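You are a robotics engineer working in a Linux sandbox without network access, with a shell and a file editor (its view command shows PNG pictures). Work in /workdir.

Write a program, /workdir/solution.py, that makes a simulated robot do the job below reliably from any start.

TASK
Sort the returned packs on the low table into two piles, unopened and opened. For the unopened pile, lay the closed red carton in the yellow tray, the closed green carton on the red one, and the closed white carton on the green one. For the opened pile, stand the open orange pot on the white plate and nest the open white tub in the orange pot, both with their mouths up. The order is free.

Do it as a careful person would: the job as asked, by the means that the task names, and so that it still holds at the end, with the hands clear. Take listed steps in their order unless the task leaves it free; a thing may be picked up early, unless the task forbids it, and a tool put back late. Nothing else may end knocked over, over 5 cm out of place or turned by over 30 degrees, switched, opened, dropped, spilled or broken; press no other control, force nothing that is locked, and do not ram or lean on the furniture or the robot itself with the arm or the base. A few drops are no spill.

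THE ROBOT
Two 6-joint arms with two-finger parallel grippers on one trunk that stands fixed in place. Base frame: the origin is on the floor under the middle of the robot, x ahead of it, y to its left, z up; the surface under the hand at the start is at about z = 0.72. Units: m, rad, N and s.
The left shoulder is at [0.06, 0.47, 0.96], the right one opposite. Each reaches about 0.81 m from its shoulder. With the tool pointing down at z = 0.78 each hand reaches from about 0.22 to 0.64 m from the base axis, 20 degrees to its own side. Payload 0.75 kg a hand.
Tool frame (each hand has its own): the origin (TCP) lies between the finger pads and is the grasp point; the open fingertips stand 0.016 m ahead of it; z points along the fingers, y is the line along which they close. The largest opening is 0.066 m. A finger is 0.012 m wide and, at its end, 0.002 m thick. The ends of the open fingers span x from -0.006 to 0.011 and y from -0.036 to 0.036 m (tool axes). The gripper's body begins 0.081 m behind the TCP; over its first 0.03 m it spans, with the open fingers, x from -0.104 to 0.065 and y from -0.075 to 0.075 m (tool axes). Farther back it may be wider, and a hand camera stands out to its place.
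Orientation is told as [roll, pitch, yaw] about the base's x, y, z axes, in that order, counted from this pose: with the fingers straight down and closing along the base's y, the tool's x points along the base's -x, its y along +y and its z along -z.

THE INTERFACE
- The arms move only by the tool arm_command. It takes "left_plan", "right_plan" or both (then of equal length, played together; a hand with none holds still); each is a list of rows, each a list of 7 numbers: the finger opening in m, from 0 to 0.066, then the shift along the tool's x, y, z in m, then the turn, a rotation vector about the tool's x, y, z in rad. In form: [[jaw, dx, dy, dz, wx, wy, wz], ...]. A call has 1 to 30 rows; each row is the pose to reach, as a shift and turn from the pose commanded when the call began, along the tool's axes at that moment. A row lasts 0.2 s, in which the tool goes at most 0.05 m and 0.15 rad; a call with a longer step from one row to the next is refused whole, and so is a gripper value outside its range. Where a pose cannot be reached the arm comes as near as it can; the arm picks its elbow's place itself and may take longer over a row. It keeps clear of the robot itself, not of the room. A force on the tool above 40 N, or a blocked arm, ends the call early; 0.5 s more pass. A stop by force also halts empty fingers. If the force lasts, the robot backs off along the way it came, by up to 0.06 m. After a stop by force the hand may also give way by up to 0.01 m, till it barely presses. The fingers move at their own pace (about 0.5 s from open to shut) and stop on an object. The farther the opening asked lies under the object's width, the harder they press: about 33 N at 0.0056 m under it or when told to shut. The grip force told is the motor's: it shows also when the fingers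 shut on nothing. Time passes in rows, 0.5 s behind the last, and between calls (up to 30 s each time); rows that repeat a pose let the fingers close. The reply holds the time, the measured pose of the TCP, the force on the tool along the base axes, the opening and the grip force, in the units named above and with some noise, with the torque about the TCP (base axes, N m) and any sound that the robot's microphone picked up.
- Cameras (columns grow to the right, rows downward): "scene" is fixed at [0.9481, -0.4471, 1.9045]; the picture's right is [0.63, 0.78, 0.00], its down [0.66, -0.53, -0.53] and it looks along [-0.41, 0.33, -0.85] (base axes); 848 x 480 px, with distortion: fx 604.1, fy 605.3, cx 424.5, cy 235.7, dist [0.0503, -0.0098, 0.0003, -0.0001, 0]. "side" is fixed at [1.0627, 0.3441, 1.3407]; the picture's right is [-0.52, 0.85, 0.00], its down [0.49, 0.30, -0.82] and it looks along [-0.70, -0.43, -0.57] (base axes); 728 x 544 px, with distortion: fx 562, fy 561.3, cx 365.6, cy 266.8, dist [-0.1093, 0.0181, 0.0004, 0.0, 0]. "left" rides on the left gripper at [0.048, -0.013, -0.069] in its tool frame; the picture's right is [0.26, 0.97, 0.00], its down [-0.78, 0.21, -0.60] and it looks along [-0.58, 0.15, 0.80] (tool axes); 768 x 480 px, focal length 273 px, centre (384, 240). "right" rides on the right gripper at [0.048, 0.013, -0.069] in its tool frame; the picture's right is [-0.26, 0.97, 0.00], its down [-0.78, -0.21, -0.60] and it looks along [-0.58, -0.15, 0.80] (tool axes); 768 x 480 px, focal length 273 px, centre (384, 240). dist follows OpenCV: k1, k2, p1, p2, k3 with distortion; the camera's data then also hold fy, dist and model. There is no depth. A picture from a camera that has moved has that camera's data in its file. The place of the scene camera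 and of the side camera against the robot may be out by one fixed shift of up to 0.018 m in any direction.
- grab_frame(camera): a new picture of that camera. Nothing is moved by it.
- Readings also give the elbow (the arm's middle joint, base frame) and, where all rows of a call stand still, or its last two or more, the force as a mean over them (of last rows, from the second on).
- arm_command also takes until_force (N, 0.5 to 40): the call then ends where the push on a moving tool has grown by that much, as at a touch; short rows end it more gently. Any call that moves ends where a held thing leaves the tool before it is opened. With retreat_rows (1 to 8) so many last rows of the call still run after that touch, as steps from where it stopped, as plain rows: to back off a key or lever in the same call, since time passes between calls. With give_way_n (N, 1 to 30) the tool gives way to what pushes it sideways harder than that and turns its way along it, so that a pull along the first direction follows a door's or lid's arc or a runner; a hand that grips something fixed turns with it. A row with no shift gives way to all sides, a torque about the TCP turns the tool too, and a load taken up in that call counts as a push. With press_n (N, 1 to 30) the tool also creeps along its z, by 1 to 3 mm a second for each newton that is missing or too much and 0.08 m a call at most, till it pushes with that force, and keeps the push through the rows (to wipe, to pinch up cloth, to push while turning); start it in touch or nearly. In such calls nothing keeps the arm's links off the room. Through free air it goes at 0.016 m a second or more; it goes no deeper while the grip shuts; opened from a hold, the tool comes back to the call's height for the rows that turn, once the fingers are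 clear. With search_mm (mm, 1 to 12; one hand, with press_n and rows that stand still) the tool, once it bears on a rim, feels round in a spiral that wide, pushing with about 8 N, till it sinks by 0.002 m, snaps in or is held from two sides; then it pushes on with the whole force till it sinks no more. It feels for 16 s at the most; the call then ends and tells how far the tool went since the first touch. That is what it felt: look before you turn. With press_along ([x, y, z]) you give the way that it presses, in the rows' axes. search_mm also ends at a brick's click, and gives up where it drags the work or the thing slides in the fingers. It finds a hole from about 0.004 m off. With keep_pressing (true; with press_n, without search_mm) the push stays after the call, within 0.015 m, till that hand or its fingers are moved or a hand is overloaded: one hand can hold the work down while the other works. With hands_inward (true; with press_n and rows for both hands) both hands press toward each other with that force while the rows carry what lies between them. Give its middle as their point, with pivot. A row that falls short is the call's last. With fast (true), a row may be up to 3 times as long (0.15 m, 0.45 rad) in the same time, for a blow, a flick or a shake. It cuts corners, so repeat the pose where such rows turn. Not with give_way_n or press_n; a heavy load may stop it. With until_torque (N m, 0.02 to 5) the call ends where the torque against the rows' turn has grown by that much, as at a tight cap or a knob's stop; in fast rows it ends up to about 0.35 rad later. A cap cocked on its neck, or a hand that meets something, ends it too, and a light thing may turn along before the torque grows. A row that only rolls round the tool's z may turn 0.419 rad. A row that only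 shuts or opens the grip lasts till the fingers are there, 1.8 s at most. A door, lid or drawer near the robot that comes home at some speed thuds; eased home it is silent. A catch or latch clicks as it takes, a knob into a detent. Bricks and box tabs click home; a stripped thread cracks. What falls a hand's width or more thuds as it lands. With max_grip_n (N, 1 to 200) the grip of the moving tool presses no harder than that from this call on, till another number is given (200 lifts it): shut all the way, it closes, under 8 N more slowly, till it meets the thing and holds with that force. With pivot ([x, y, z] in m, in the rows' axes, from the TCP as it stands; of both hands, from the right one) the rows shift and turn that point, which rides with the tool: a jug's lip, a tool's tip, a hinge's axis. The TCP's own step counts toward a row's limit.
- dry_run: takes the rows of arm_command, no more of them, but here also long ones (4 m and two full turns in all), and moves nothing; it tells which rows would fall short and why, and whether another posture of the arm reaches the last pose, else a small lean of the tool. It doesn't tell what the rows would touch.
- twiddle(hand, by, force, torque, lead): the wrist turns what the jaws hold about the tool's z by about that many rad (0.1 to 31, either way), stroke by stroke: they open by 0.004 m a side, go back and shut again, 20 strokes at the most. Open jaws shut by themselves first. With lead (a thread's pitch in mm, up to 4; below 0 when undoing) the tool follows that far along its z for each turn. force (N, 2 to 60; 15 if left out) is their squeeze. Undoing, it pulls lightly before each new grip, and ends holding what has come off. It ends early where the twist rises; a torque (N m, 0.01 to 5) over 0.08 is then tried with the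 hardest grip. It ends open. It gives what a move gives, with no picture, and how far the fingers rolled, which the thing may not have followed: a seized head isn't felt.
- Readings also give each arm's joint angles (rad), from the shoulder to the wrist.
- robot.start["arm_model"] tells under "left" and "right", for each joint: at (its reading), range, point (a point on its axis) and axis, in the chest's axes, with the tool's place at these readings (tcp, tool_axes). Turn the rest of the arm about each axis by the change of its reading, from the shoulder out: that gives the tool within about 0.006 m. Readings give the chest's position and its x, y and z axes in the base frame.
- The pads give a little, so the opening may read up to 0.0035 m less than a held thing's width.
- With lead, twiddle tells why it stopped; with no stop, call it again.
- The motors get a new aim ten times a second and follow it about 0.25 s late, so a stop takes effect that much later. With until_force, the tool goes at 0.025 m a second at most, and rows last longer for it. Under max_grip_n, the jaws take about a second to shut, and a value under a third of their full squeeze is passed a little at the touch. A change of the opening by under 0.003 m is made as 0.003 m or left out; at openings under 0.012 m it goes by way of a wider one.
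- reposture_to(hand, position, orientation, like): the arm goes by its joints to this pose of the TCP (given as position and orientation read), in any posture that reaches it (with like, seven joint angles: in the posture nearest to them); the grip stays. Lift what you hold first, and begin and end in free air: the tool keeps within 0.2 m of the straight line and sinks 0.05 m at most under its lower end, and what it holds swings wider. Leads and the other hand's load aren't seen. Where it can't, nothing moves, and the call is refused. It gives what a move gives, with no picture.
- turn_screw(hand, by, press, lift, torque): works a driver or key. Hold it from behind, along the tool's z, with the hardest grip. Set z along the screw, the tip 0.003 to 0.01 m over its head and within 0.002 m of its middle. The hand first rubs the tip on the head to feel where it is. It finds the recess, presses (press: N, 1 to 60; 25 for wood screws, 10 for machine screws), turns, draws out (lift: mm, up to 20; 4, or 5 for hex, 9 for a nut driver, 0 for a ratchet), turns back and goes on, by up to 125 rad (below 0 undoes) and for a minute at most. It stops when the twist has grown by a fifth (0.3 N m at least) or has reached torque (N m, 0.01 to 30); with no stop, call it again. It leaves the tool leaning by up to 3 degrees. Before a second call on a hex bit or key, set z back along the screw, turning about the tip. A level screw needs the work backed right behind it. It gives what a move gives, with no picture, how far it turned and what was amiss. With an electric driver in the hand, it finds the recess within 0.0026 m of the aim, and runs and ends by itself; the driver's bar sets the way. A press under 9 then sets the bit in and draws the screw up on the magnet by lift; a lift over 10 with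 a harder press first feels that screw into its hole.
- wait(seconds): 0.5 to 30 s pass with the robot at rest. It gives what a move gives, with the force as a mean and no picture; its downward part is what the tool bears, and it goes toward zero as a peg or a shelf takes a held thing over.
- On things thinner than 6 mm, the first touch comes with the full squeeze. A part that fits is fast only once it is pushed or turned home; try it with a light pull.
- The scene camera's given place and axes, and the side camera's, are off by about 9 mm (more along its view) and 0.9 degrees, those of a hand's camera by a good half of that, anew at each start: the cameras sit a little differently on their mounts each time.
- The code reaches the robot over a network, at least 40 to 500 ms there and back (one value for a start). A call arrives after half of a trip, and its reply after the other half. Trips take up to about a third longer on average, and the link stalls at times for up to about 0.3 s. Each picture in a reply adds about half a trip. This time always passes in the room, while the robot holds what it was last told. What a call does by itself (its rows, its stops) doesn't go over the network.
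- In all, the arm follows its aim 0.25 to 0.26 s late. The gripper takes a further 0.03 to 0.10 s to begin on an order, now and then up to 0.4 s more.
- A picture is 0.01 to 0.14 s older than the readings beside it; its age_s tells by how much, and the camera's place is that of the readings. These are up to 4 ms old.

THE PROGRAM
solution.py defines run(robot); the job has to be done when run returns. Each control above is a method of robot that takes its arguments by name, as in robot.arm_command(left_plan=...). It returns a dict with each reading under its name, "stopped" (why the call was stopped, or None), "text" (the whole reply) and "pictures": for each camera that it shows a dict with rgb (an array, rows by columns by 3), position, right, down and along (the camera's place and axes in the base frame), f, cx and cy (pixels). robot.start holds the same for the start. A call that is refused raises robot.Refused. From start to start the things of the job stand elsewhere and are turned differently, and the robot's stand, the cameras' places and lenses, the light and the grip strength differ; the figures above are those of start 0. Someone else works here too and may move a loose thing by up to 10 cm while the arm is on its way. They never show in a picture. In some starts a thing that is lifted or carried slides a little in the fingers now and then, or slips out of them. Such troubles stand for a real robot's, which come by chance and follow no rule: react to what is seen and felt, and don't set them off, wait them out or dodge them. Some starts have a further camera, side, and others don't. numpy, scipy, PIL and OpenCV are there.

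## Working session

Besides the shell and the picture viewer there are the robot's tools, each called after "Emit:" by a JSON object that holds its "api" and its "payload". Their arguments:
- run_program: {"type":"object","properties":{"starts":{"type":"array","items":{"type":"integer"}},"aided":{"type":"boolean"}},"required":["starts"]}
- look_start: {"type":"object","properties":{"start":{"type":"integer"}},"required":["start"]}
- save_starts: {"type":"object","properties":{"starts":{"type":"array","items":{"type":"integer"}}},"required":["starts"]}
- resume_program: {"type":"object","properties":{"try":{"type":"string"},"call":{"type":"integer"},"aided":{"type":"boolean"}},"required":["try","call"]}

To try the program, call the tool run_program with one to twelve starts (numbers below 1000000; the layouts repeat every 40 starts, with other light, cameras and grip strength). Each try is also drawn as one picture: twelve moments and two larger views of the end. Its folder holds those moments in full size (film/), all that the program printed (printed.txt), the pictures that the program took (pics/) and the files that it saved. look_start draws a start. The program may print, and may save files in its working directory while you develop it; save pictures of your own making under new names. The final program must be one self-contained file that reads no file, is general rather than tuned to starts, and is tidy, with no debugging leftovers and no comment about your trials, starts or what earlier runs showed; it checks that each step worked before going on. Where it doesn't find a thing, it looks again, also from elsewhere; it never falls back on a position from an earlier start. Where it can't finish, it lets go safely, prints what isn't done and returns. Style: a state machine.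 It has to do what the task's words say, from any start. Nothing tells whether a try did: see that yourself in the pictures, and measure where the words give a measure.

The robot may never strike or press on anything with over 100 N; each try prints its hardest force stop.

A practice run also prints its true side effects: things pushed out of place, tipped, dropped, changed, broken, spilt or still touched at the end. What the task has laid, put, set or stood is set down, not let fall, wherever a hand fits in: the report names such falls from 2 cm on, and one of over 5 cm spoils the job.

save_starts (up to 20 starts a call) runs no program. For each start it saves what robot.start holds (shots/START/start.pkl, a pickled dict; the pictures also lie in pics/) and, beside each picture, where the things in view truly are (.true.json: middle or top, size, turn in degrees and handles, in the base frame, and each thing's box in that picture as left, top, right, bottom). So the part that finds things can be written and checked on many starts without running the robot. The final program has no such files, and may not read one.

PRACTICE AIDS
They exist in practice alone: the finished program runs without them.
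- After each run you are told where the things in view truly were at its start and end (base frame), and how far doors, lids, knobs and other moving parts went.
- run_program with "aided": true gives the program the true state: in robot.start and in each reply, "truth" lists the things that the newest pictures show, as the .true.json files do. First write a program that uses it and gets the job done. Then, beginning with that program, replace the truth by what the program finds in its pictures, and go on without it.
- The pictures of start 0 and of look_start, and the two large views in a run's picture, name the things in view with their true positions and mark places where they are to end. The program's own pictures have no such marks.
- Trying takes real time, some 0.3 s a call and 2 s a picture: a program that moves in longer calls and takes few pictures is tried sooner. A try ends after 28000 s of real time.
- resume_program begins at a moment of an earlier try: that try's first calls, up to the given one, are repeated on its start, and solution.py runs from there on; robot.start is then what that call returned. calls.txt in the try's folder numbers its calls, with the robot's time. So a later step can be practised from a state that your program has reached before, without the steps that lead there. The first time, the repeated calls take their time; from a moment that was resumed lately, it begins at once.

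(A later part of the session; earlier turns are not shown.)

```bash
cd /workdir/dev; cat parts/0_head.py parts/1_shapes.py parts/5_arm.py
```

```text
"""Sort the returned packs into an unopened pile and an opened pile.

The program is a state machine (class Job).  It finds the things by fitting their outlines to
the pictures, plans a grasp that suits both the pick and the place, steers the last centimetres
with the hand's camera, and checks every step before it takes the next one.
"""
import itertools
from dataclasses import dataclass
from enum import Enum, auto

import cv2
import numpy as np
from scipy.linalg import block_diag
from scipy.optimize import minimize
from scipy.sparse.csgraph import dijkstra
from scipy.spatial.transform import Rotation
from scipy.stats import qmc

PILES = (("plate", "pot", "tub"), ("tray", "red", "green", "white"))
LABELS = {"plate": "white plate", "pot": "orange pot", "tub": "white tub", "tray": "yellow tray",
          "red": "red carton", "green": "green carton", "white": "white carton"}
TABLE_Z = 0.72
HANDS = ("left", "right")
SIDE = {"left": 1.0, "right": -1.0}
JAW_OPEN = 0.066
GRIP_POINT = np.array([0.004, 0.0, 0.008])
DOWN = np.array([0.0, 0.0, -1.0])


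# ---------------------------------------------------------------------------------------------
# Poses (4 x 4 matrices)
# ---------------------------------------------------------------------------------------------

def make_pose(position=(0.0, 0.0, 0.0), rotation=None):
    pose = np.eye(4)
    pose[:3, 3] = position
    if rotation is not None:
        pose[:3, :3] = rotation
    return pose


def turn(vector):
    return Rotation.from_rotvec(vector).as_matrix()


def turn_vector(rotation):
    return Rotation.from_matrix(rotation).as_rotvec()


def upright(x, y, z, yaw=0.0):
    c, s = np.cos(yaw), np.sin(yaw)
    return np.array([[c, -s, 0, x], [s, c, 0, y], [0, 0, 1, z], [0, 0, 0, 1.0]])


def inverse(pose):
    return make_pose(-pose[:3, :3].T @ pose[:3, 3], pose[:3, :3].T)


def apply(pose, points):
    """The points as one pose carries them, or as each of an array of poses does."""
    if pose.ndim == 3:
        return points @ pose[:, :3, :3].transpose(0, 2, 1) + pose[:, None, :3, 3]
    return np.asarray(points) @ pose[:3, :3].T + pose[:3, 3]


def nudged(pose, twist):
    """The pose shifted by twist[:3] and turned about its own origin by twist[3:]."""
    return make_pose(pose[:3, 3] + twist[:3], turn(twist[3:]) @ pose[:3, :3])


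def difference(pose, other):
    """The twist that nudges other onto pose."""
    return np.r_[pose[:3, 3] - other[:3, 3], turn_vector(pose[:3, :3] @ other[:3, :3].T)]


def shifted(pose, shift):
    return make_pose(pose[:3, 3] + shift, pose[:3, :3])


def raised(pose, height):
    return shifted(pose, (0.0, 0.0, height))


def yaw_of(pose):
    return np.arctan2(pose[1, 0] - pose[0, 1], pose[0, 0] + pose[1, 1])


def tilt_of(pose):
    return np.arccos(np.clip(pose[2, 2], -1.0, 1.0))


def apart(pose, other):
    """The level distance between two poses."""
    return np.linalg.norm(pose[:2, 3] - other[:2, 3])


def unit(vectors):
    return vectors / np.maximum(np.linalg.norm(vectors, axis=-1, keepdims=True), 1e-12)


def ramp(value, zero, one):
    return np.clip((value - zero) / (one - zero), 0.0, 1.0)


# ---------------------------------------------------------------------------------------------
# The things.  Each has its origin in the middle of its foot, x along its length and z up.
# edges(eye) gives the points of the edges that face a camera, their directions, and their kinds.
# ---------------------------------------------------------------------------------------------

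OUTLINE, FOOT, CREASE = range(3)
WALL = 0.002


def segment(start, end, kind, count):
    start, end = np.asarray(start, float), np.asarray(end, float)
    steps = (np.arange(count) + 0.75) / (count + 0.5)
    return (start + steps[:, None] * (end - start), np.tile(unit(end - start), (count, 1)),
            np.full(count, kind))


def joined(parts):
    return tuple(np.concatenate(column) for column in zip(*parts))


def circle(count):
    angles = np.arange(count) * 2 * np.pi / count
    return np.c_[np.cos(angles), np.sin(angles), np.zeros(count)]


class Box:
    """A carton or, with a floor, an open tray."""
    is_round = False

    def __init__(self, length, width, height, floor=None, taper=0.0):
        self.length, self.width, self.height = length, width, height
        self.is_open = floor is not None
        self.seat = floor if self.is_open else height
        self.half = np.array([length, width]) / 2
        self.radius = np.linalg.norm(self.half)
        signs = np.array([[1, -1], [1, 1], [-1, 1], [-1, -1]])
        self.top = np.c_[signs * self.half, np.full(4, height)]
        self.foot = np.c_[signs * (self.half - taper), np.zeros(4)]
        self.hull = np.r_[self.top, self.foot]
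        self.normals = np.cross(np.roll(self.top, -1, 0) - self.top, self.top - self.foot)

    def edges(self, eye):
        facing = ((eye - self.top) * self.normals).sum(1) > 0
        from_above = eye[2] > self.height
        parts = []
        for i in range(4):
            j = (i + 1) % 4
            if facing[i] or from_above:
                kind = CREASE if facing[i] and from_above else OUTLINE
                parts.append(segment(self.top[i], self.top[j], kind, 10 + 4 * (i % 2)))
            if facing[i]:
                parts.append(segment(self.foot[i], self.foot[j], FOOT, 10 + 4 * (i % 2)))
            if facing[i] or facing[i - 1]:
                kind = CREASE if facing[i] and facing[i - 1] else OUTLINE
                parts.append(segment(self.foot[i], self.top[i], kind, 7))
        return joined(parts)

    def crossing(self, origins, rays):
        """Where rays enter and leave the footprint, as fractions of their length."""
        safe = np.where(np.abs(rays[:, :2]) < 1e-9, 1e-9, rays[:, :2])
        first, second = (-self.half - origins[:, :2]) / safe, (self.half - origins[:, :2]) / safe
        return np.minimum(first, second).max(1), np.maximum(first, second).min(1)

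    def outside(self, points):
        """The signed level distance of points from the footprint."""
        over = np.abs(points[..., :2]) - self.half
        return np.linalg.norm(np.maximum(over, 0), axis=-1) + np.minimum(over.max(-1), 0)


class Cup:
    """A round, open thing: pot, tub or plate."""
    is_round = True
    is_open = True

    def __init__(self, radius, foot_radius, height, floor):
        self.radius, self.foot_radius, self.height, self.seat = radius, foot_radius, height, floor
        self.top = circle(16) * radius + [0, 0, height]
        self.foot = circle(16) * foot_radius
        self.hull = np.r_[self.top, self.foot]

    def edges(self, eye):
        ring = circle(64)
        along = np.cross([0, 0, 1], ring)
        flare = (self.radius - self.foot_radius) / self.height
        rim = ring * self.radius + [0, 0, self.height]
        if flare > 1:
            return rim, along, np.full(len(rim), OUTLINE)
        reach = self.foot_radius + flare * eye[2]
        facing = ring @ eye > reach
        parts = [(rim, along, np.where(facing, CREASE, OUTLINE)),
                 (ring[facing] * self.foot_radius, along[facing], np.full(facing.sum(), FOOT))]
        if 0 < facing.sum() < len(ring):
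            bearing, spread = np.arctan2(eye[1], eye[0]), np.arccos(reach / np.hypot(*eye[:2]))
            for angle in (bearing - spread, bearing + spread):
                out = np.array([np.cos(angle), np.sin(angle), 0.0])
                parts.append(segment(out * self.foot_radius,
                                     out * self.radius + [0, 0, self.height], OUTLINE, 12))
        if self.seat < 0.01 and self.height < eye[2] < 0.25:
            floor = ring * (self.foot_radius - WALL) + [0, 0, self.seat]
            mouth = floor + (eye - floor) * (self.height - self.seat) / (eye[2] - self.seat)
            seen = self.outside(mouth) < -2 * WALL
            parts.append((floor[seen], along[seen], np.full(seen.sum(), CREASE)))
        return joined(parts)

    def crossing(self, origins, rays):
        a = np.maximum((rays[:, :2] ** 2).sum(1), 1e-12)
        b = (rays[:, :2] * origins[:, :2]).sum(1)
        square = b * b - a * ((origins[:, :2] ** 2).sum(1) - self.radius ** 2)
        root = np.sign(square) * np.sqrt(np.abs(square))
        return (-b - root) / a, (-b + root) / a

    def outside(self, points):
        return np.linalg.norm(points[..., :2], axis=-1) - self.radius


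SHAPES = {
    "tray": Box(0.199, 0.139, 0.045, floor=0.003, taper=0.003),
    "pot": Cup(0.0495, 0.0450, 0.060, floor=0.004),
    "red": Box(0.090, 0.045, 0.030),
    "green": Box(0.070, 0.050, 0.040),
    "plate": Cup(0.0996, 0.060, 0.020, floor=0.006),
    "tub": Cup(0.0436, 0.0403, 0.070, floor=0.030),
    "white": Box(0.080, 0.040, 0.060),
}

# The cordless drill that stands on the table, as boxes (x from, x to, half width, z from, z to):
# its bulk, and its purple parts, and the dark ones that may hide them.
DRILL_BULK = [(-0.070, 0.050, 0.039, 0.0, 0.080), (-0.065, 0.012, 0.022, 0.080, 0.180),
              (-0.126, -0.088, 0.027, 0.178, 0.238), (-0.088, 0.070, 0.033, 0.173, 0.245),
              (-0.075, 0.015, 0.025, 0.245, 0.258), (0.070, 0.155, 0.020, 0.190, 0.230)]
DRILL_PURPLE = [(-0.059, 0.040, 0.032, 0.060, 0.072), (-0.036, -0.014, 0.011, 0.080, 0.183),
                (-0.086, 0.028, 0.023, 0.197, 0.230), (-0.061, 0.008, 0.012, 0.238, 0.255)]
DRILL_BLACK = [(-0.123, -0.086, 0.022, 0.183, 0.233), (-0.055, -0.036, 0.013, 0.097, 0.161),
               (0.030, 0.085, 0.020, 0.190, 0.230)]


def spread(level, height, tilt, yaw):
    """A covariance of the six twist components."""
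    return np.diag(np.array([level, level, height, tilt, tilt, yaw]) ** 2)


@dataclass
class Thing:
    name: str
    shape: object
    pose: np.ndarray

    def at(self, pose):
        return Thing(self.name, self.shape, pose)

    def distance(self, points):
        """How far points are from the thing; the tray counts by its walls alone."""
        local = apply(inverse(self.pose), points)
        level = self.shape.outside(local)
        above = np.maximum(local[..., 2] - self.shape.height, -local[..., 2])
        if self.name == "tray":
            level = np.maximum(level, -0.004 - level)
        return np.hypot(np.maximum(level, 0), np.maximum(above, 0)) + np.minimum(np.maximum(level, above), 0)

    @property
    def seat(self):
        """The height at which another thing rests in or on this one."""
        return self.pose[2, 3] + self.shape.seat

    def hides(self, points, eye):
        """Which of the points the thing hides from the eye."""
        shape, local = self.shape, inverse(self.pose)
        origins = apply(local, points)
        rays = apply(local, eye) - origins
        enter, leave = shape.crossing(origins, rays)
        z_enter = origins[:, 2] + np.maximum(enter, 0) * rays[:, 2]
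        z_leave = origins[:, 2] + np.minimum(leave, 1) * rays[:, 2]
        hidden = ((leave > np.maximum(enter, 0)) & (enter < 1) & (np.maximum(z_enter, z_leave) > 0)
                  & (np.minimum(z_enter, z_leave) < shape.height - 0.001))
        if shape.is_open:
            within = (enter < 0) & (origins[:, 2] > shape.seat / 2)
            hidden &= ~within | (z_leave < shape.height)
        return hidden


def drill_parts(pose):
    return [Thing("drill", Box(x_to - x_from, 2 * half, z_to - z_from),
                  pose @ upright((x_from + x_to) / 2, 0.0, z_from))
            for x_from, x_to, half, z_from, z_to in DRILL_BULK]


# ---------------------------------------------------------------------------------------------
# Moving an arm
# ---------------------------------------------------------------------------------------------

# Half the angle by which each joint's command has to swing back before the joint follows.
PLAY = np.array([0.002, 0.020, 0.006, 0.002, 0.003, 0.002])
# By how much each joint sags for each metre that the wrist reaches out.
SAG = np.array([0.0, 0.08, 0.0, 0.0, 0.0, 0.0])

# Balls (x, y, z, radius) that cover a finger, y counted outward from its face, and the hand's body.
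FINGER_BALLS = np.array([
    [7, 0, 12, 3], [9, 3, 2, 4], [10, 7, -8, 5], [12, 12, -19, 5], [16, 17, -30, 6], [18, 22, -41, 6],
    [19, 23, -53, 7], [15, 30, -67, 9], [0, 0, 12, 3], [-3, 3, 2, 4], [-6, 7, -9, 5], [-11, 12, -22, 6],
    [-15, 18, -36, 8], [-18, 21, -51, 9], [-16, 30, -67, 9], [0, 12, -28, 9], [0, 19, -50, 12]]) / 1000
BODY_BALLS = np.array([[0, -48, -86, 27], [0, -18, -90, 29], [0, 18, -90, 29], [0, 48, -86, 27],
                       [54, -14, -77, 14], [54, 14, -77, 14], [-46, 0, -118, 24], [-86, -8, -116, 31],
                       [-86, 8, -116, 31], [0, 0, -122, 37], [0, 0, -162, 38]]) / 1000

# Balls along the links, from their outer ends: share of the length, and radius.
FOREARM_BALLS = np.c_[np.linspace(0, 1, 11), np.array([38, 36, 34, 33, 27, 25, 25, 25, 27, 30, 34]) / 1000]
UPPER_ARM_BALLS = np.c_[np.linspace(0.12, 1, 7), np.full(7, 0.038)]


class Trouble(Exception):
    """A step didn't go as it should."""


def line(start, end, count):
    """Poses along the straight way from start (left out) to end."""
    twist = difference(end, start)
    shares, poses = np.arange(1, count + 1)[:, None] / count, np.tile(start, (count, 1, 1))
    poses[:, :3, 3] += shares * twist[:3]
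    poses[:, :3, :3] = turn(shares * twist[3:]) @ start[:3, :3]
    return poses


def steps_between(start, end, shift, angle):
    twist = difference(end, start)
    return int(max(np.linalg.norm(twist[:3]) / shift, np.linalg.norm(twist[3:]) / angle)) + 1


class Arm:
    """An arm, steered in true poses: it allows for the error of its readings and for friction.

    The error is linear in a vector that the cameras keep up to date (see Map): offsets of the
    joints, turns about the wrist's axes, a twist of the tool, and a part that holds only nearby.
    """
    ERROR_SPREAD = np.r_[[0.004] * 5, 0.06, 0.04, [0.003] * 3, 0.01, 0.01, 0.06, [0.002] * 3, [0.008] * 3]

    def __init__(self, robot, hand):
        self.robot, self.hand = robot, hand
        self.kinematics = Kinematics(hand, robot.start)
        self.error = np.zeros(len(self.ERROR_SPREAD))
        self.way = np.zeros(6)
        self.note(robot.start)
        self.aim, self.jaw, self.squeeze = self.reading, JAW_OPEN, 200
        self.nominal_mount = inverse(self.reading) @ camera_pose(self.picture())
        self.mount = self.nominal_mount

    def note(self, reply):
        angles = Rotation.from_euler("xyz", reply[f"{self.hand}_orientation"])
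        self.reading = make_pose(reply[f"{self.hand}_position"], angles.as_matrix() @ TOOL_DOWN)
        self.gap, self.force = reply[f"{self.hand}_finger_gap"], np.array(reply[f"{self.hand}_ft_force"])

    def picture(self):
        return self.robot.grab_frame(camera=self.hand)["pictures"][self.hand]

    def error_rows(self, reading):
        """The twist from read to true pose for each unit of the error vector."""
        jacobian = self.kinematics.jacobian(self.kinematics.joints(reading))
        wrist = jacobian[:, 3:5] * np.repeat([0, 1], 3)[:, None]
        return np.c_[jacobian[:, :5], wrist, np.kron(np.eye(2), reading[:3, :3]), np.eye(6)]

    @property
    def pose(self):
        return nudged(self.reading, self.error_rows(self.reading) @ self.error)

    @property
    def lead(self):
        """By how much each joint's command is ahead of its reading."""
        return self.kinematics.joints(self.aim) - self.kinematics.joints(self.reading)

    def as_read(self, poses):
        """What the arm will read at these true poses."""
        offset = inverse(self.pose) @ self.reading
        return poses @ offset

    def reading_at(self, pose):
        return nudged(pose, -self.error_rows(self.as_read(pose)) @ self.error)

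    def balls(self, poses, gap, load=None):
        """For each pose, the balls that cover the load, the fingers, the hand and the arm."""
        own = [np.c_[finger_points(FINGER_BALLS[:, :3], side, gap), FINGER_BALLS[:, 3]] for side in (-1, 1)]
        own = np.concatenate(([load] if load is not None else []) + own + [BODY_BALLS])
        centres = apply(poses, own[:, :3])
        kinematics, readings = self.kinematics, self.as_read(poses)
        wrists = readings[:, None, :3, 3] - kinematics.hand * readings[:, None, :3, 2]
        elbows = kinematics.chain(kinematics.solve(readings)[0])[0][:, None]
        centres = np.concatenate([centres, wrists + FOREARM_BALLS[:, :1] * (elbows - wrists),
                                  elbows + UPPER_ARM_BALLS[:, :1] * (kinematics.shoulder - elbows)], axis=1)
        return centres, np.r_[own[:, 3], FOREARM_BALLS[:, 1], UPPER_ARM_BALLS[:, 1]]

    def strain(self, poses):
        return self.kinematics.strain(*self.kinematics.solve(self.as_read(poses)))

    @property
    def bulk(self):
        """The balls that cover the arm as it stands."""
        centres, radii = self.balls(self.pose[None], self.gap)
        return np.c_[centres[0], radii]

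    def send(self, aims, jaw):
        """Command a run of poses, in as many calls as it takes."""
        self.jaw = jaw
        for first in range(0, len(aims), 30):
            chunk = aims[first:first + 30]
            rows = [[float(v) for v in (jaw, *step[:3, 3], *turn_vector(step[:3, :3]))]
                    for step in inverse(self.aim) @ chunk]
            reply = self.robot.arm_command(**{f"{self.hand}_plan": rows}, max_grip_n=self.squeeze)
            self.note(reply)
            self.aim = chunk[-1]
            if reply["stopped"] or "short" in reply["text"]:
                self.aim, self.way = self.reading, np.zeros(6)
                raise Trouble(f"the {self.hand} arm stopped: {reply['stopped'] or 'out of reach'}")

    def follow(self, poses, pace=0.03, jaw=None):
        """Go through true poses, at most pace metres a row."""
        kinematics, last, dense = self.kinematics, self.reading, []
        for pose in poses:
            target = self.reading_at(pose)
            dense += list(line(last, target, steps_between(last, target, pace, min(0.11, 6 * pace))))
            last = target
        way, turned, commands = self.way, kinematics.joints(self.reading), []
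        lead = self.lead + SAG * kinematics.overhang(turned)
        for row in kinematics.solve(np.array(dense))[0]:
            moving = np.abs(row - turned) > 0.0015
            way = np.where(moving, np.sign(row - turned), way)
            turned = np.where(moving, row, turned)
            commands.append(row + lead + PLAY * (way - self.way) - SAG * kinematics.overhang(row))
        aims, last = [], self.aim
        for aim in kinematics.chain(np.array(commands))[1]:
            aims += list(line(last, aim, steps_between(last, aim, 0.048, 0.14)))
            last = aim
        self.way = way
        self.send(np.array(aims + [last]), self.jaw if jaw is None else jaw)

    def rise_to(self, pose, pace):
        """Go to a pose, and on upward as long as the tool hangs below it."""
        for _ in range(3):
            self.follow([pose], pace)
            if self.pose[2, 3] > pose[2, 3] - 0.005:
                break

    def settle(self, pose, within):
        """Go to a pose and correct what is left over."""
        for _ in range(4):
            self.follow([pose], 0.012)
            left = difference(pose, self.pose)
            if max(np.linalg.norm(left[:3]), 0.08 * np.linalg.norm(left[3:])) < within:
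                break

    def feel_to(self, pose, heading, step=0.005):
        """Go along a heading to a pose, in short steps.  Returns how far before it the tool ended.

        A tool that is held up stays where it is, but stops pressing.
        """
        def ahead(target):
            return (target[:3, 3] - self.pose[:3, 3]) @ heading

        kinematics, lag, distance = self.kinematics, 0.0, max(ahead(pose), 0.0)
        backs = np.linspace(distance, 0.0, int(distance / step) + 2)[1:]
        for back in np.r_[backs, 0.0, 0.0]:
            target = shifted(pose, -back * heading)
            if lag < 0.003:
                free_lead, free_way = self.lead, self.way
            self.follow([target], step)
            lag = max(0.0, 0.6 * lag + ahead(target))
            if lag > (0.010 if -self.force @ heading > 8.5 else 0.025) or not back and ahead(pose) < 0.004:
                break
        if lag > 0.005:
            eased = kinematics.pose(kinematics.joints(self.reading) + free_lead)
            self.send(line(self.aim, eased, 3), self.jaw)
            self.way = free_way
        return ahead(pose)

    def set_jaw(self, jaw, squeeze=200):
        self.squeeze = squeeze
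        self.send(np.array([self.aim] * 3), jaw)
```

```bash
cd /workdir/dev; cat parts/8_job.py
```

```text
# ---------------------------------------------------------------------------------------------
# The job
# ---------------------------------------------------------------------------------------------

SQUEEZE = {"red": 24, "green": 24, "white": 24, "pot": 30, "tub": 30}
MOST_TROUBLES = 24
MOST_MOVES = 24


class State(Enum):
    SURVEY = auto()
    REVIEW = auto()
    SEARCH = auto()
    CHOOSE = auto()
    APPROACH = auto()
    GRASP = auto()
    LIFT = auto()
    CARRY = auto()
    ALIGN = auto()
    SET_DOWN = auto()
    RELEASE = auto()
    RECOVER = auto()
    FINISH = auto()
    DONE = auto()


class Job:
    """The state machine.  Each state is the method of its name, and returns the next state."""

    def __init__(self, robot):
        self.robot = robot
        self.arms = {hand: Arm(robot, hand) for hand in HANDS}
        self.room = Map(robot, self.arms)
        self.planner = Planner(self.room)
        self.move = self.arm = self.offset = self.way_out = None
        self.troubles = self.moves = self.searches = 0

    def run(self):
        state = State.SURVEY
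        while state is not State.DONE:
            try:
                state = getattr(self, state.name.lower())()
            except (Trouble, self.robot.Refused) as trouble:
                print(f"{state.name}: {trouble}")
                self.troubles += 1
                state = State.RECOVER if self.troubles < MOST_TROUBLES else State.FINISH

    # --- Looking -----------------------------------------------------------------------------

    def survey(self):
        """Raise the hands, find where their cameras sit, and find the things and the drill."""
        for arm in self.arms.values():
            wide = arm.picture()
            arm.follow([raised(arm.pose, max(0.02, 1.12 - arm.pose[2, 3]))], jaw=0.03)
            arm.set_jaw(0.03)
            arm.mount = calibrate_mount([(wide, JAW_OPEN), (arm.picture(), arm.gap)], arm.mount)
            arm.set_jaw(JAW_OPEN)
        first, *other_fixed = self.room.cameras
        for camera in (first, *HANDS, *other_fixed):
            self.room.scan(camera, afresh=camera != first)
        self.room.find_drill(list(self.room.views.values()))
        return State.REVIEW

    def review(self):
        """With both arms out of the way, check the whole table."""
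        for arm in self.arms.values():
            self.rest(arm)
        self.room.review((*self.room.cameras, *HANDS))
        self.room.find_drill(list(self.room.views.values()))
        return State.SEARCH if self.room.missing() and self.searches < 4 else State.CHOOSE

    def search(self):
        """Look for what is missing from several places over the table."""
        self.searches += 1
        lost = [self.room.lost[name].pose[:2, 3] for name in self.room.missing() if name in self.room.lost]
        for x, y in [place - [0.1, 0.0] for place in lost] + [(0.42, 0.0), (0.32, 0.2), (0.32, -0.2), (0.5, 0.25), (0.5, -0.25)]:
            arm = self.arms["left" if y > 0 else "right"]
            poses = np.array([make_pose((np.clip(x, 0.27, 0.55), y, z), TOOL_DOWN) for z in (0.92, 0.98, 1.04, 1.1)])
            poses = poses[(arm.strain(poses) < 1) & (self.planner.clearance(arm, poses, JAW_OPEN) > 0.04)]
            if len(poses) and self.room.missing():
                self.rest(self.other(arm))
                self.travel(arm, poses[0])
                self.room.scan(arm.hand)
        return State.REVIEW

    def confirm(self, name):
        """Look at a thing with the working hand's camera and, if need be, with the others.

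        Returns the support that the working hand's camera gave it.
        """
        reports = []
        for camera in (self.arm.hand, *self.room.cameras, self.other(self.arm).hand):
            reports.append(self.room.look(camera).get(name, (0.0, 0.0)))
            if verdict(reports):
                break
        if verdict(reports) is False:
            self.room.lose(name)
            raise Trouble(f"the {LABELS[name]} isn't where it was")
        return reports[0][0]

    # --- Deciding ----------------------------------------------------------------------------

    def is_done(self, name, base):
        if not self.room.rests_on(name, base):
            return False
        thing, under = self.room.things[name], self.room.things[base]
        if base == "tray":
            return under.shape.outside(apply(inverse(under.pose) @ thing.pose, thing.shape.foot)).max() < 0
        return apart(thing.pose, under.pose) < (0.022 if base == "plate" else 0.014)

    def left_to_do(self):
        """For each pile, the pairs of thing and base from the first that isn't in place."""
        return [list(itertools.dropwhile(lambda pair: self.is_done(*pair), zip(pile[1:], pile))) for pile in PILES]

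    def choose(self):
        """Pick the next move: the pile of the opened packs first, unless the other is much easier."""
        options = []
        for steps in self.left_to_do():
            if steps and set(steps[0]) <= set(self.room.things) and not (options and options[0].price < 3):
                options = sorted(options + self.planner.options(*steps[0]), key=lambda move: move.price)
        self.move = next(filter(self.planner.routable, options[:10]), None)
        self.moves += 1
        if self.move is None or self.moves > MOST_MOVES:
            return State.FINISH
        self.arm = self.move.take.arm
        return State.APPROACH

    # --- Taking a thing ----------------------------------------------------------------------

    def grasp_pose(self, back=0.0):
        take = self.move.take
        return backed(levelled(self.room.things[take.name].pose) @ take.stance, back, take.slant)

    def aim_at_grasp(self, back, within):
        """Look and correct until the tool stands where it should, back metres before the grasp."""
        take = self.move.take
        for _ in range(4):
            if self.confirm(take.name) < 0.25 and back:
                if self.room.regain(self.arm.hand).get(take.name, (0.0, 0.0))[0] < 0.25:
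                    raise Trouble(f"the hand's camera doesn't see the {LABELS[take.name]}")
            off = difference(self.grasp_pose(back), self.arm.pose)
            if np.linalg.norm(off[:3]) < within and np.linalg.norm(off[3:]) < 12 * within:
                return
            if np.linalg.norm(off[:3]) > 0.025 or np.linalg.norm(off[3:]) > 0.3:
                break
            self.arm.settle(self.grasp_pose(back), within / 2)
        raise Trouble(f"the hand didn't line up with the {LABELS[take.name]}")

    def approach(self):
        take = self.move.take
        self.arm.set_jaw(take.jaw)
        self.travel(self.arm, self.grasp_pose(HOVER), look=True)
        self.way_out = self.arm.pose
        self.aim_at_grasp(HOVER, 0.008)
        self.arm.settle(self.grasp_pose(0.04), 0.003)
        self.aim_at_grasp(0.04, 0.004)
        return State.GRASP

    def grasp(self):
        take, arm = self.move.take, self.arm
        pose = self.grasp_pose()
        if arm.feel_to(pose, unit(difference(pose, self.grasp_pose(HOVER))[:3])) > 0.005:
            raise Trouble(f"the fingers met something before the {LABELS[take.name]}")
        self.aim_at_grasp(0.0, 0.003)
        arm.set_jaw(0.0, SQUEEZE[take.name])
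        self.room.take(take.name, arm)
        self.room.held.pose = inverse(take.grip) @ take.stance @ self.room.held.pose
        if not self.fingers_hold():
            raise Trouble(f"the fingers missed the {LABELS[take.name]}")
        return State.LIFT

    def fingers_hold(self):
        shape = self.room.held.shape
        return 0.0015 < self.arm.gap < 0.012 if shape.is_round else -0.006 < self.arm.gap - shape.width < 0.009

    def check_hold(self):
        """Make sure that the thing is in the fingers, and measure how it sits there."""
        if not self.fingers_hold():
            raise Trouble(f"the {LABELS[self.room.held.name]} has slipped out")
        self.room.refit_held()

    def lift(self):
        """Raise the thing a little.  If it has slid to the fingertips, put it back to take it anew."""
        room, self.way_out = self.room, None
        stood = levelled(room.carried.pose)
        self.arm.rise_to(lifted(self.arm.pose, LIFT), 0.012)
        self.check_hold()
        if apply(inverse(room.held.pose), GRIP_POINT)[2] < room.held.shape.height:
            return State.CARRY
        self.move.base, self.offset, self.way_out = None, stood, self.arm.pose
        return State.SET_DOWN

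    # --- Setting it down ---------------------------------------------------------------------

    def place_pose(self, height=0.0):
        """The tool's pose that puts the held thing so high over its seat."""
        base = levelled(self.room.things[self.move.base].pose) if self.move.base else np.eye(4)
        return lifted(base @ self.offset @ inverse(self.room.held.pose), height)

    def carry(self):
        move, room = self.move, self.room
        if move.base in room.things:
            self.confirm(move.base)
        if move.base:
            move.seat = self.planner.seat_for_held(move.base) if move.base in room.things else None
        if move.seat is None:
            move.base, move.seat = None, self.planner.seat_for_held(None)
            if move.seat is None:
                return State.FINISH
        self.offset = inverse(levelled(room.things[move.base].pose)) @ move.seat if move.base else move.seat
        self.travel(self.arm, self.place_pose(DROP_IN[move.base]), look=True)
        return State.ALIGN

    def align(self):
        """Bring the held thing right over its seat, as the hand's camera and the others see it."""
        base = self.move.base
        for _ in range(4):
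            self.check_hold()
            if base:
                self.confirm(base)
            above = self.place_pose(DROP_IN[base])
            off = difference(above, self.arm.pose)
            if np.linalg.norm(off[:2]) < 0.005 and -0.015 < off[2] < 0.01 and np.linalg.norm(off[3:]) < 0.05:
                self.way_out = self.arm.pose
                return State.SET_DOWN
            if np.linalg.norm(off[:2]) > 0.03:
                break
            self.arm.follow([raised(above, np.clip(-off[2], -0.004, 0.008))], 0.012)
        raise Trouble(f"the {LABELS[self.room.held.name]} didn't line up with its place")

    def set_down(self):
        """Lower the thing until it bears, and make sure that it is its seat that it bears on."""
        room = self.room
        short = self.arm.feel_to(self.place_pose(-0.003), DOWN, 0.004)
        if short > 0.006 or not self.fingers_hold():
            self.check_hold()
            short = self.arm.pose[2, 3] - self.place_pose()[2, 3]
        if short > 0.010:
            raise Trouble(f"the {LABELS[room.held.name]} met something {short:.3f} m over its place")
        return State.RELEASE

    def release(self):
        arm, room = self.arm, self.room
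        name = room.held.name
        arm.set_jaw(release_gap(room.held.shape), arm.squeeze)
        room.let_go()
        self.way_out = self.planner.way_out(arm, name)
        arm.settle(line(arm.pose, self.way_out, 8)[0], 0.004)
        arm.follow([self.way_out], 0.012)
        self.way_out = None
        arm.set_jaw(JAW_OPEN)
        self.confirm(name)
        return State.REVIEW

    # --- When things go wrong, and the end ---------------------------------------------------

    def recover(self):
        """Get clear of what was touched; go on with a thing that is still held, or look afresh."""
        arm, room = self.arm, self.room
        if room.held and not self.fingers_hold():
            name, jaw = room.held.name, self.move.take.jaw
            room.let_go()
            room.lose(name)
            arm.set_jaw(jaw)
            if self.way_out is None:
                self.way_out = self.planner.way_out(arm, name)
        way_out, self.way_out = self.way_out, None
        if way_out is not None:
            arm.follow([way_out], 0.012)
        if not room.held:
            return State.REVIEW
        room.review((*room.cameras, *HANDS))
        return State.CARRY

    def finish(self):
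        """Put down what is held, clear the hands, and tell what isn't done."""
        steps = [self.put_down] * bool(self.room.held) + [lambda arm=arm: self.rest(arm) for arm in self.arms.values()]
        for step in steps:
            try:
                step()
            except (Trouble, self.robot.Refused) as trouble:
                print(f"FINISH: {trouble}")
        undone = [f"{LABELS[name]} on the {LABELS[base]}" for steps in self.left_to_do() for name, base in steps]
        print("Not done: " + "; ".join(undone) if undone else "Both piles stand.")
        return State.DONE

    def put_down(self):
        """Lower the held thing where it is until it bears on something, and let go."""
        arm, held = self.arm, self.room.held
        height = apply(arm.pose @ held.pose, held.shape.hull)[:, 2].min() - TABLE_Z
        arm.feel_to(lifted(arm.pose, -0.003 - height), DOWN)
        arm.set_jaw(release_gap(held.shape))
        self.room.let_go()
        arm.follow([self.planner.way_out(arm, held.name)], 0.012)

    # --- Getting about -----------------------------------------------------------------------

    def other(self, arm):
        return next(each for each in self.arms.values() if each is not arm)

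    def rest(self, arm):
        pose = self.planner.resting_pose(arm)
        if np.linalg.norm(difference(pose, arm.pose)[:3]) > 0.05:
            self.travel(arm, pose)
        if arm.jaw < JAW_OPEN:
            arm.set_jaw(JAW_OPEN)

    def travel(self, arm, goal, look=False):
        """Take a free way to a pose; with look, stop before the last stretch to see where the hand is."""
        load = load_balls(self.room.held) if self.room.holder is arm else None
        way = self.planner.route(arm, arm.pose, goal, arm.gap, load)
        if way is None:
            raise Trouble(f"the {arm.hand} arm has no free way")
        pace = 0.03 if load is None else 0.02
        for pose in way:
            left = np.linalg.norm(pose[:3, 3] - arm.pose[:3, 3])
            if look and pose is way[-1]:
                if left > 0.11:
                    arm.rise_to(nudged(pose, difference(arm.pose, pose) * 0.09 / left), pace)
                self.room.look(arm.hand)
            arm.rise_to(pose, pace)


def run(robot):
    Job(robot).run()
```

```bash
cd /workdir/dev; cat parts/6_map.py
```

```text
# ---------------------------------------------------------------------------------------------
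# What is known of the room: one Kalman filter over the things, the cameras and the arms' errors
# ---------------------------------------------------------------------------------------------

LOOSE = spread(0.03, 0.0005, 0.002, 0.15)
SET_DOWN = spread(0.004, 0.001, 0.005, 0.06)
GRIPPED = spread(0.003, 0.003, 0.05, 0.05)
CREEP = spread(0.0005, 1e-5, 1e-5, 0.006)

# Twists by which a held thing may have shifted about the grip point, in the tool's axes.
SLIPS = np.array([np.zeros(6)] + [size * np.eye(6)[axis] for axis, sizes in (
    (0, (-0.009, 0.009)), (2, (-0.014, -0.007, 0.007, 0.014, 0.021)), (3, (-0.12, 0.12)),
    (4, (-0.45, -0.2, 0.2, 0.45)), (5, (-0.2, 0.2))) for size in sizes])


def lying_ways(shape):
    """The shapes that a thing can have at rest, the present one first."""
    if shape.is_open:
        return [shape]
    a, b, c = sorted((shape.length, shape.width, shape.height))
    return sorted([Box(c, b, a), Box(c, a, b), Box(b, a, c)], key=lambda box: box.height != shape.height)


def area_around(pose, reach):
    return np.array([pose[:2, 3] - reach, pose[:2, 3] + reach])


def verdict(reports):
    """Whether pairs of support and visible share bear a thing out; None if they don't tell."""
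    if any(share > 0.2 and borne > SURE for borne, share in reports):
        return True
    return False if any(share > 0.3 and borne < 0.4 for borne, share in reports) else None


@dataclass
class Match:
    """A fit of things to a view, and what the filter can learn from it."""
    merit: float
    seen: dict
    things: list
    carrier: np.ndarray
    rows: np.ndarray
    drift: np.ndarray
    doubt: np.ndarray


class Map:
    def __init__(self, robot, arms):
        self.robot, self.arms = robot, arms
        fixed = [name for name in robot.start["pictures"] if name not in HANDS]
        self.cameras = {name: camera_pose(robot.start["pictures"][name]) for name in fixed}
        doubts = {hand: np.diag(Arm.ERROR_SPREAD ** 2) for hand in HANDS}
        doubts.update({name: spread(0.011, 0.011, 0.01, 0.01) for name in fixed})
        doubts.update({name: LOOSE for name in SHAPES})
        ends = np.cumsum([len(doubt) for doubt in doubts.values()])
        self.slots = {key: np.arange(end - len(doubts[key]), end) for key, end in zip(doubts, ends)}
        self.doubt = block_diag(*doubts.values())
        self.looked_from = {hand: arms[hand].reading for hand in HANDS}
        self.things, self.lost, self.drill = {}, {}, []
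        self.held = self.holder = None
        self.ground, self.views, self.drill_pose = [], {}, None

    def standing(self, but=()):
        return [thing for name, thing in self.things.items() if name not in but]

    def rests_on(self, name, base):
        """Whether a thing is on or in another, however far from its middle."""
        if name == base or name not in self.things or base not in self.things:
            return False
        thing, under = self.things[name], self.things[base]
        place = apply(inverse(under.pose), thing.pose[:3, 3])
        return abs(place[2] - under.shape.seat) < 0.009 and under.shape.outside(place) < 0

    def reset(self, key, doubt):
        slot = self.slots[key]
        self.doubt[slot, :] = self.doubt[:, slot] = 0
        self.doubt[np.ix_(slot, slot)] = doubt

    def loosen(self, key, doubt):
        slot = self.slots[key][-len(doubt):]
        self.doubt[np.ix_(slot, slot)] += doubt

    def put(self, thing, doubt):
        self.things[thing.name] = thing
        if thing.pose[2, 3] < TABLE_Z + 0.002:
            self.ground += list(apply(thing.pose, thing.shape.foot)[:, :2])
        self.lost.pop(thing.name, None)
        self.reset(thing.name, doubt)

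    def lose(self, name):
        if name in self.things:
            self.lost[name] = self.things.pop(name)

    def take(self, name, arm):
        thing = self.things.pop(name)
        self.held, self.holder = thing.at(inverse(arm.pose) @ thing.pose), arm
        self.reset(name, GRIPPED)
        self.loosen(arm.hand, spread(0.001, 0.002, 0.01, 0.005))

    def base_under(self, pose):
        """The thing on which another would come to rest from this pose; None for the table."""
        bases = [base for base in self.standing() if base.seat < pose[2, 3] + 0.015
                 and base.shape.outside(apply(inverse(base.pose), pose[:3, 3])) < 0]
        return max(bases, key=lambda base: base.seat, default=None)

    @property
    def carried(self):
        """The held thing at its place in the room."""
        return self.held.at(self.holder.pose @ self.held.pose)

    def let_go(self):
        """Put the held thing back on the map.  The pot goes where the tub in it has pushed it."""
        thing = self.carried
        base = self.base_under(thing.pose)
        self.loosen(self.holder.hand, spread(0.001, 0.002, 0.01, 0.005))
        self.held = self.holder = None
        pose = upright(*thing.pose[:2, 3], base.seat if base else TABLE_Z, yaw_of(thing.pose))
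        self.put(thing.at(pose), SET_DOWN)
        if base and base.name == "pot":
            self.put(base.at(upright(*pose[:2, 3], base.pose[2, 3])), SET_DOWN)

    def view(self, camera):
        """A new picture, at the pose that the filter expects."""
        picture = self.robot.grab_frame(camera=camera)["pictures"][camera]
        if camera in HANDS:
            arm = self.arms[camera]
            arm.reading = camera_pose(picture) @ inverse(arm.nominal_mount)
        for hand in HANDS:
            self.age_error(hand, 0.04 if hand == camera else 0.0)
        if camera in HANDS:
            view = View(picture, arm.pose, arm.mount, arm.gap)
        else:
            self.loosen(camera, spread(0.001, 0.001, 0.001, 0.001))
            view = View(picture, self.cameras[camera], np.eye(4))
        view.balls = np.concatenate([self.arms[hand].bulk for hand in HANDS if hand != camera])
        self.views[camera] = view
        return view

    def age_error(self, hand, least):
        """Forget the part of an arm's error that held only where the arm was before."""
        arm, nearby = self.arms[hand], self.slots[hand][-6:]
        moved = difference(arm.reading, self.looked_from[hand])
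        self.looked_from[hand] = arm.reading
        kept = np.exp(-least - np.linalg.norm(moved[:3]) / 0.3 - np.linalg.norm(moved[3:]) / 1.5)
        arm.error[-6:] *= kept
        self.doubt[nearby, :] *= kept
        self.doubt[:, nearby] *= kept
        self.loosen(hand, np.diag(Arm.ERROR_SPREAD[-6:] ** 2) * (1 - kept ** 2))

    def placed(self):
        """All known things at their places in the room, the held one included."""
        return self.standing() + ([self.carried] if self.held else [])

    def rows_of(self, key):
        """How the pose in the room of a camera's carrier or of a thing hangs on the filter's state."""
        rows = np.zeros((6, len(self.doubt)))
        if key in HANDS:
            rows[:, self.slots[key]] = self.arms[key].error_rows(self.arms[key].reading)
        elif self.held and key == self.held.name:
            axes = self.holder.pose[:3, :3]
            rows = self.rows_of(self.holder.hand)
            rows[:3] += np.cross(rows[3:].T, axes @ self.held.pose[:3, 3]).T
            rows[:, self.slots[key]] = np.kron(np.eye(2), axes)
        else:
            rows[:, self.slots[key]] = np.eye(6)
        return rows

    def match(self, camera, view, starts=()):
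        """Fit the known things to a view and learn from those that the picture bears out.

        starts are things as a search found them in this view.  Returns, for each thing that
        should show, its support and the share of its edges in view.
        """
        known, expected = {thing.name: thing for thing in self.placed()}, view.carrier
        for name in known:
            self.loosen(name, CREEP if name in self.things else GRIPPED * (0.5 if camera == self.holder.hand else 0.02))
        hiders = list(known.values()) + self.drill
        names = [name for name in known if outline_of(view, known[name], hiders).share > 0.12]
        begin = {**known, **{thing.name: thing for thing in starts}}

        def attempt(names, things, reaches):
            rows = np.concatenate([self.rows_of(key) for key in [camera] + names])
            priors, before = [expected] + [known[name].pose for name in names], rows @ self.doubt @ rows.T
            others = [thing for thing in hiders if thing.name not in names]
            things, after = fit(view, things, priors, before, others, reaches)
            seen = {thing.name: support(view, thing, things + others) for thing in things}
            drift = np.concatenate([difference(*pair) for pair in
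                                    zip([view.carrier] + [thing.pose for thing in things], priors)])
            merit = (sum(max(explained(view, thing, things + others), 0) for thing in things)
                     - 0.05 * drift @ np.linalg.solve(before, drift))
            return Match(merit, seen, things, view.carrier, rows, drift, after)

        results = []
        for reaches in ((8, 6, 4, 3, 2), (18, 12, 8, 5, 3, 2), (32, 22, 14, 8, 5, 3, 2)):
            view.carrier = expected
            results.append(attempt(names, [begin[name] for name in names], reaches))
        first = final = max(results, key=lambda result: result.merit)
        good = [thing for thing in first.things if first.seen[thing.name][0] > SURE - 0.08]
        if len(good) < len(names):
            view.carrier = first.carrier if good else expected
            final = attempt([thing.name for thing in good], good, (6, 4, 3, 2))
        view.carrier = final.carrier
        self.learn(final.rows, final.drift, final.doubt)
        return {**first.seen, **final.seen}

    def learn(self, rows, drift, doubt):
        """Carry what a fit found over to all that the filter holds."""
        before = rows @ self.doubt @ rows.T
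        gain = np.linalg.solve(before, rows @ self.doubt).T
        change = gain @ drift
        self.doubt -= gain @ (before - doubt) @ gain.T
        self.doubt = (self.doubt + self.doubt.T) / 2
        for hand, arm in self.arms.items():
            arm.error += change[self.slots[hand]]
        for name, pose in self.cameras.items():
            self.cameras[name] = nudged(pose, change[self.slots[name]])
        for thing in self.standing() + [self.held] * bool(self.held):
            thing.pose = nudged(thing.pose, change[self.slots[thing.name]])

    def look(self, camera):
        return self.match(camera, self.view(camera))

    def find(self, name, view):
        """Search a view for a thing: on the table and on other things, in each way it can lie."""
        others = [thing for thing in self.placed() + self.drill if thing.name != name]
        last = self.lost.get(name)
        if last is None:
            return search(view, name, SHAPES[name], others, TABLE_Z, lean=0.03)
        levels = [(TABLE_Z, np.clip(area_around(last.pose, 0.16), *WORKSPACE))]
        if name not in ("tray", "plate"):
            levels += [(base.seat, area_around(base.pose, base.shape.radius))
                       for base in self.standing() if apart(base.pose, last.pose) < 0.25]
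        best = None
        for choices in (levels, [(TABLE_Z, WORKSPACE)]):
            for shape in lying_ways(last.shape):
                for z, area in choices:
                    found = search(view, name, shape, others, z, area)
                    if found and (best is None or found[0] > best[0]):
                        best = found
                if best and best[0] > 0.75:
                    return best
        return best

    def scan(self, camera, afresh=False):
        """Take a picture, check the known things in it and search it for the missing ones.

        With afresh, the known things are searched for as well, for a camera not yet tied in.
        """
        view, starts = self.view(camera), []
        for thing in self.standing() if afresh else ():
            found = search(view, thing.name, thing.shape, starts, thing.pose[2, 3],
                           area_around(thing.pose, 0.11), lean=0.06)
            if found:
                twist = (yaw_of(found[1].pose) - yaw_of(thing.pose) + np.pi / 2) % np.pi - np.pi / 2
                yaw = yaw_of(thing.pose) + (0 if thing.shape.is_round else twist)
                starts.append(thing.at(upright(*found[1].pose[:3, 3], yaw)))
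        seen = self.match(camera, view, starts)
        return self.match(camera, view) if self.seek(view) else seen

    def regain(self, hand):
        """Tie a hand's camera in anew, when it doesn't see what the other cameras see."""
        self.reset(hand, np.diag(Arm.ERROR_SPREAD ** 2))
        return self.scan(hand, afresh=True)

    def missing(self):
        return [name for name in SHAPES if name not in [thing.name for thing in self.placed()]]

    def seek(self, view):
        """Search a view for the missing things.  Returns whether it showed any."""
        missing = self.missing()
        for name in missing:
            found = self.find(name, view)
            if found:
                self.put(found[1], LOOSE)
        return self.missing() != missing

    def review(self, cameras):
        """Check all things with several cameras, and search for those that aren't where they were."""
        reports = [self.look(camera) for camera in cameras]
        verdicts = {name: verdict([report[name] for report in reports if name in report]) for name in self.things}
        for camera, report in zip(cameras, reports):
            own = [verdict([report[name]]) for name in report if verdicts.get(name)]
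            if camera in HANDS and own.count(False) > 1 + 2 * own.count(True):
                self.regain(camera)
        for name in verdicts:
            if verdicts[name] is False and not any(verdicts[top] and self.rests_on(top, name) for top in verdicts):
                self.lose(name)
        for camera in cameras:
            if self.missing() and self.seek(self.views[camera]):
                for each in cameras:
                    self.match(each, self.views[each])

    def find_drill(self, views):
        pose = find_drill(views, self.drill_pose)
        if pose is not None:
            self.drill_pose, self.drill = pose, drill_parts(pose)

    def refit_held(self):
        """Find how the held thing sits in the fingers, even if it has slid.  Returns its support."""
        held, hand = self.held, self.holder.hand
        view = self.view(hand)
        tool, doubt = view.carrier, block_diag(spread(1e-5, 1e-5, 1e-5, 1e-5), spread(0.004, 0.004, 0.1, 0.1))

        def attempt(slip, reaches):
            pose = tool @ nudged(make_pose(GRIP_POINT), slip) @ make_pose(-GRIP_POINT) @ held.pose
            (thing,), _ = fit(view, [held.at(pose)], [tool, pose], doubt, [], reaches)
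            slid = np.linalg.norm(apply(thing.pose - tool @ held.pose, held.shape.hull), axis=1).max()
            return explained(view, thing, []) - 150 * slid, thing

        results = [attempt(SLIPS[0], (5, 4, 3, 2))] + [attempt(slip, (32, 20, 12, 7, 4, 2)) for slip in SLIPS]
        merit, thing = max(results, key=lambda result: result[0])
        if merit > 0:
            held.pose = inverse(tool) @ thing.pose
            self.reset(held.name, GRIPPED)
        return self.match(hand, view).get(held.name, (0.0, 0.0))[0]
```

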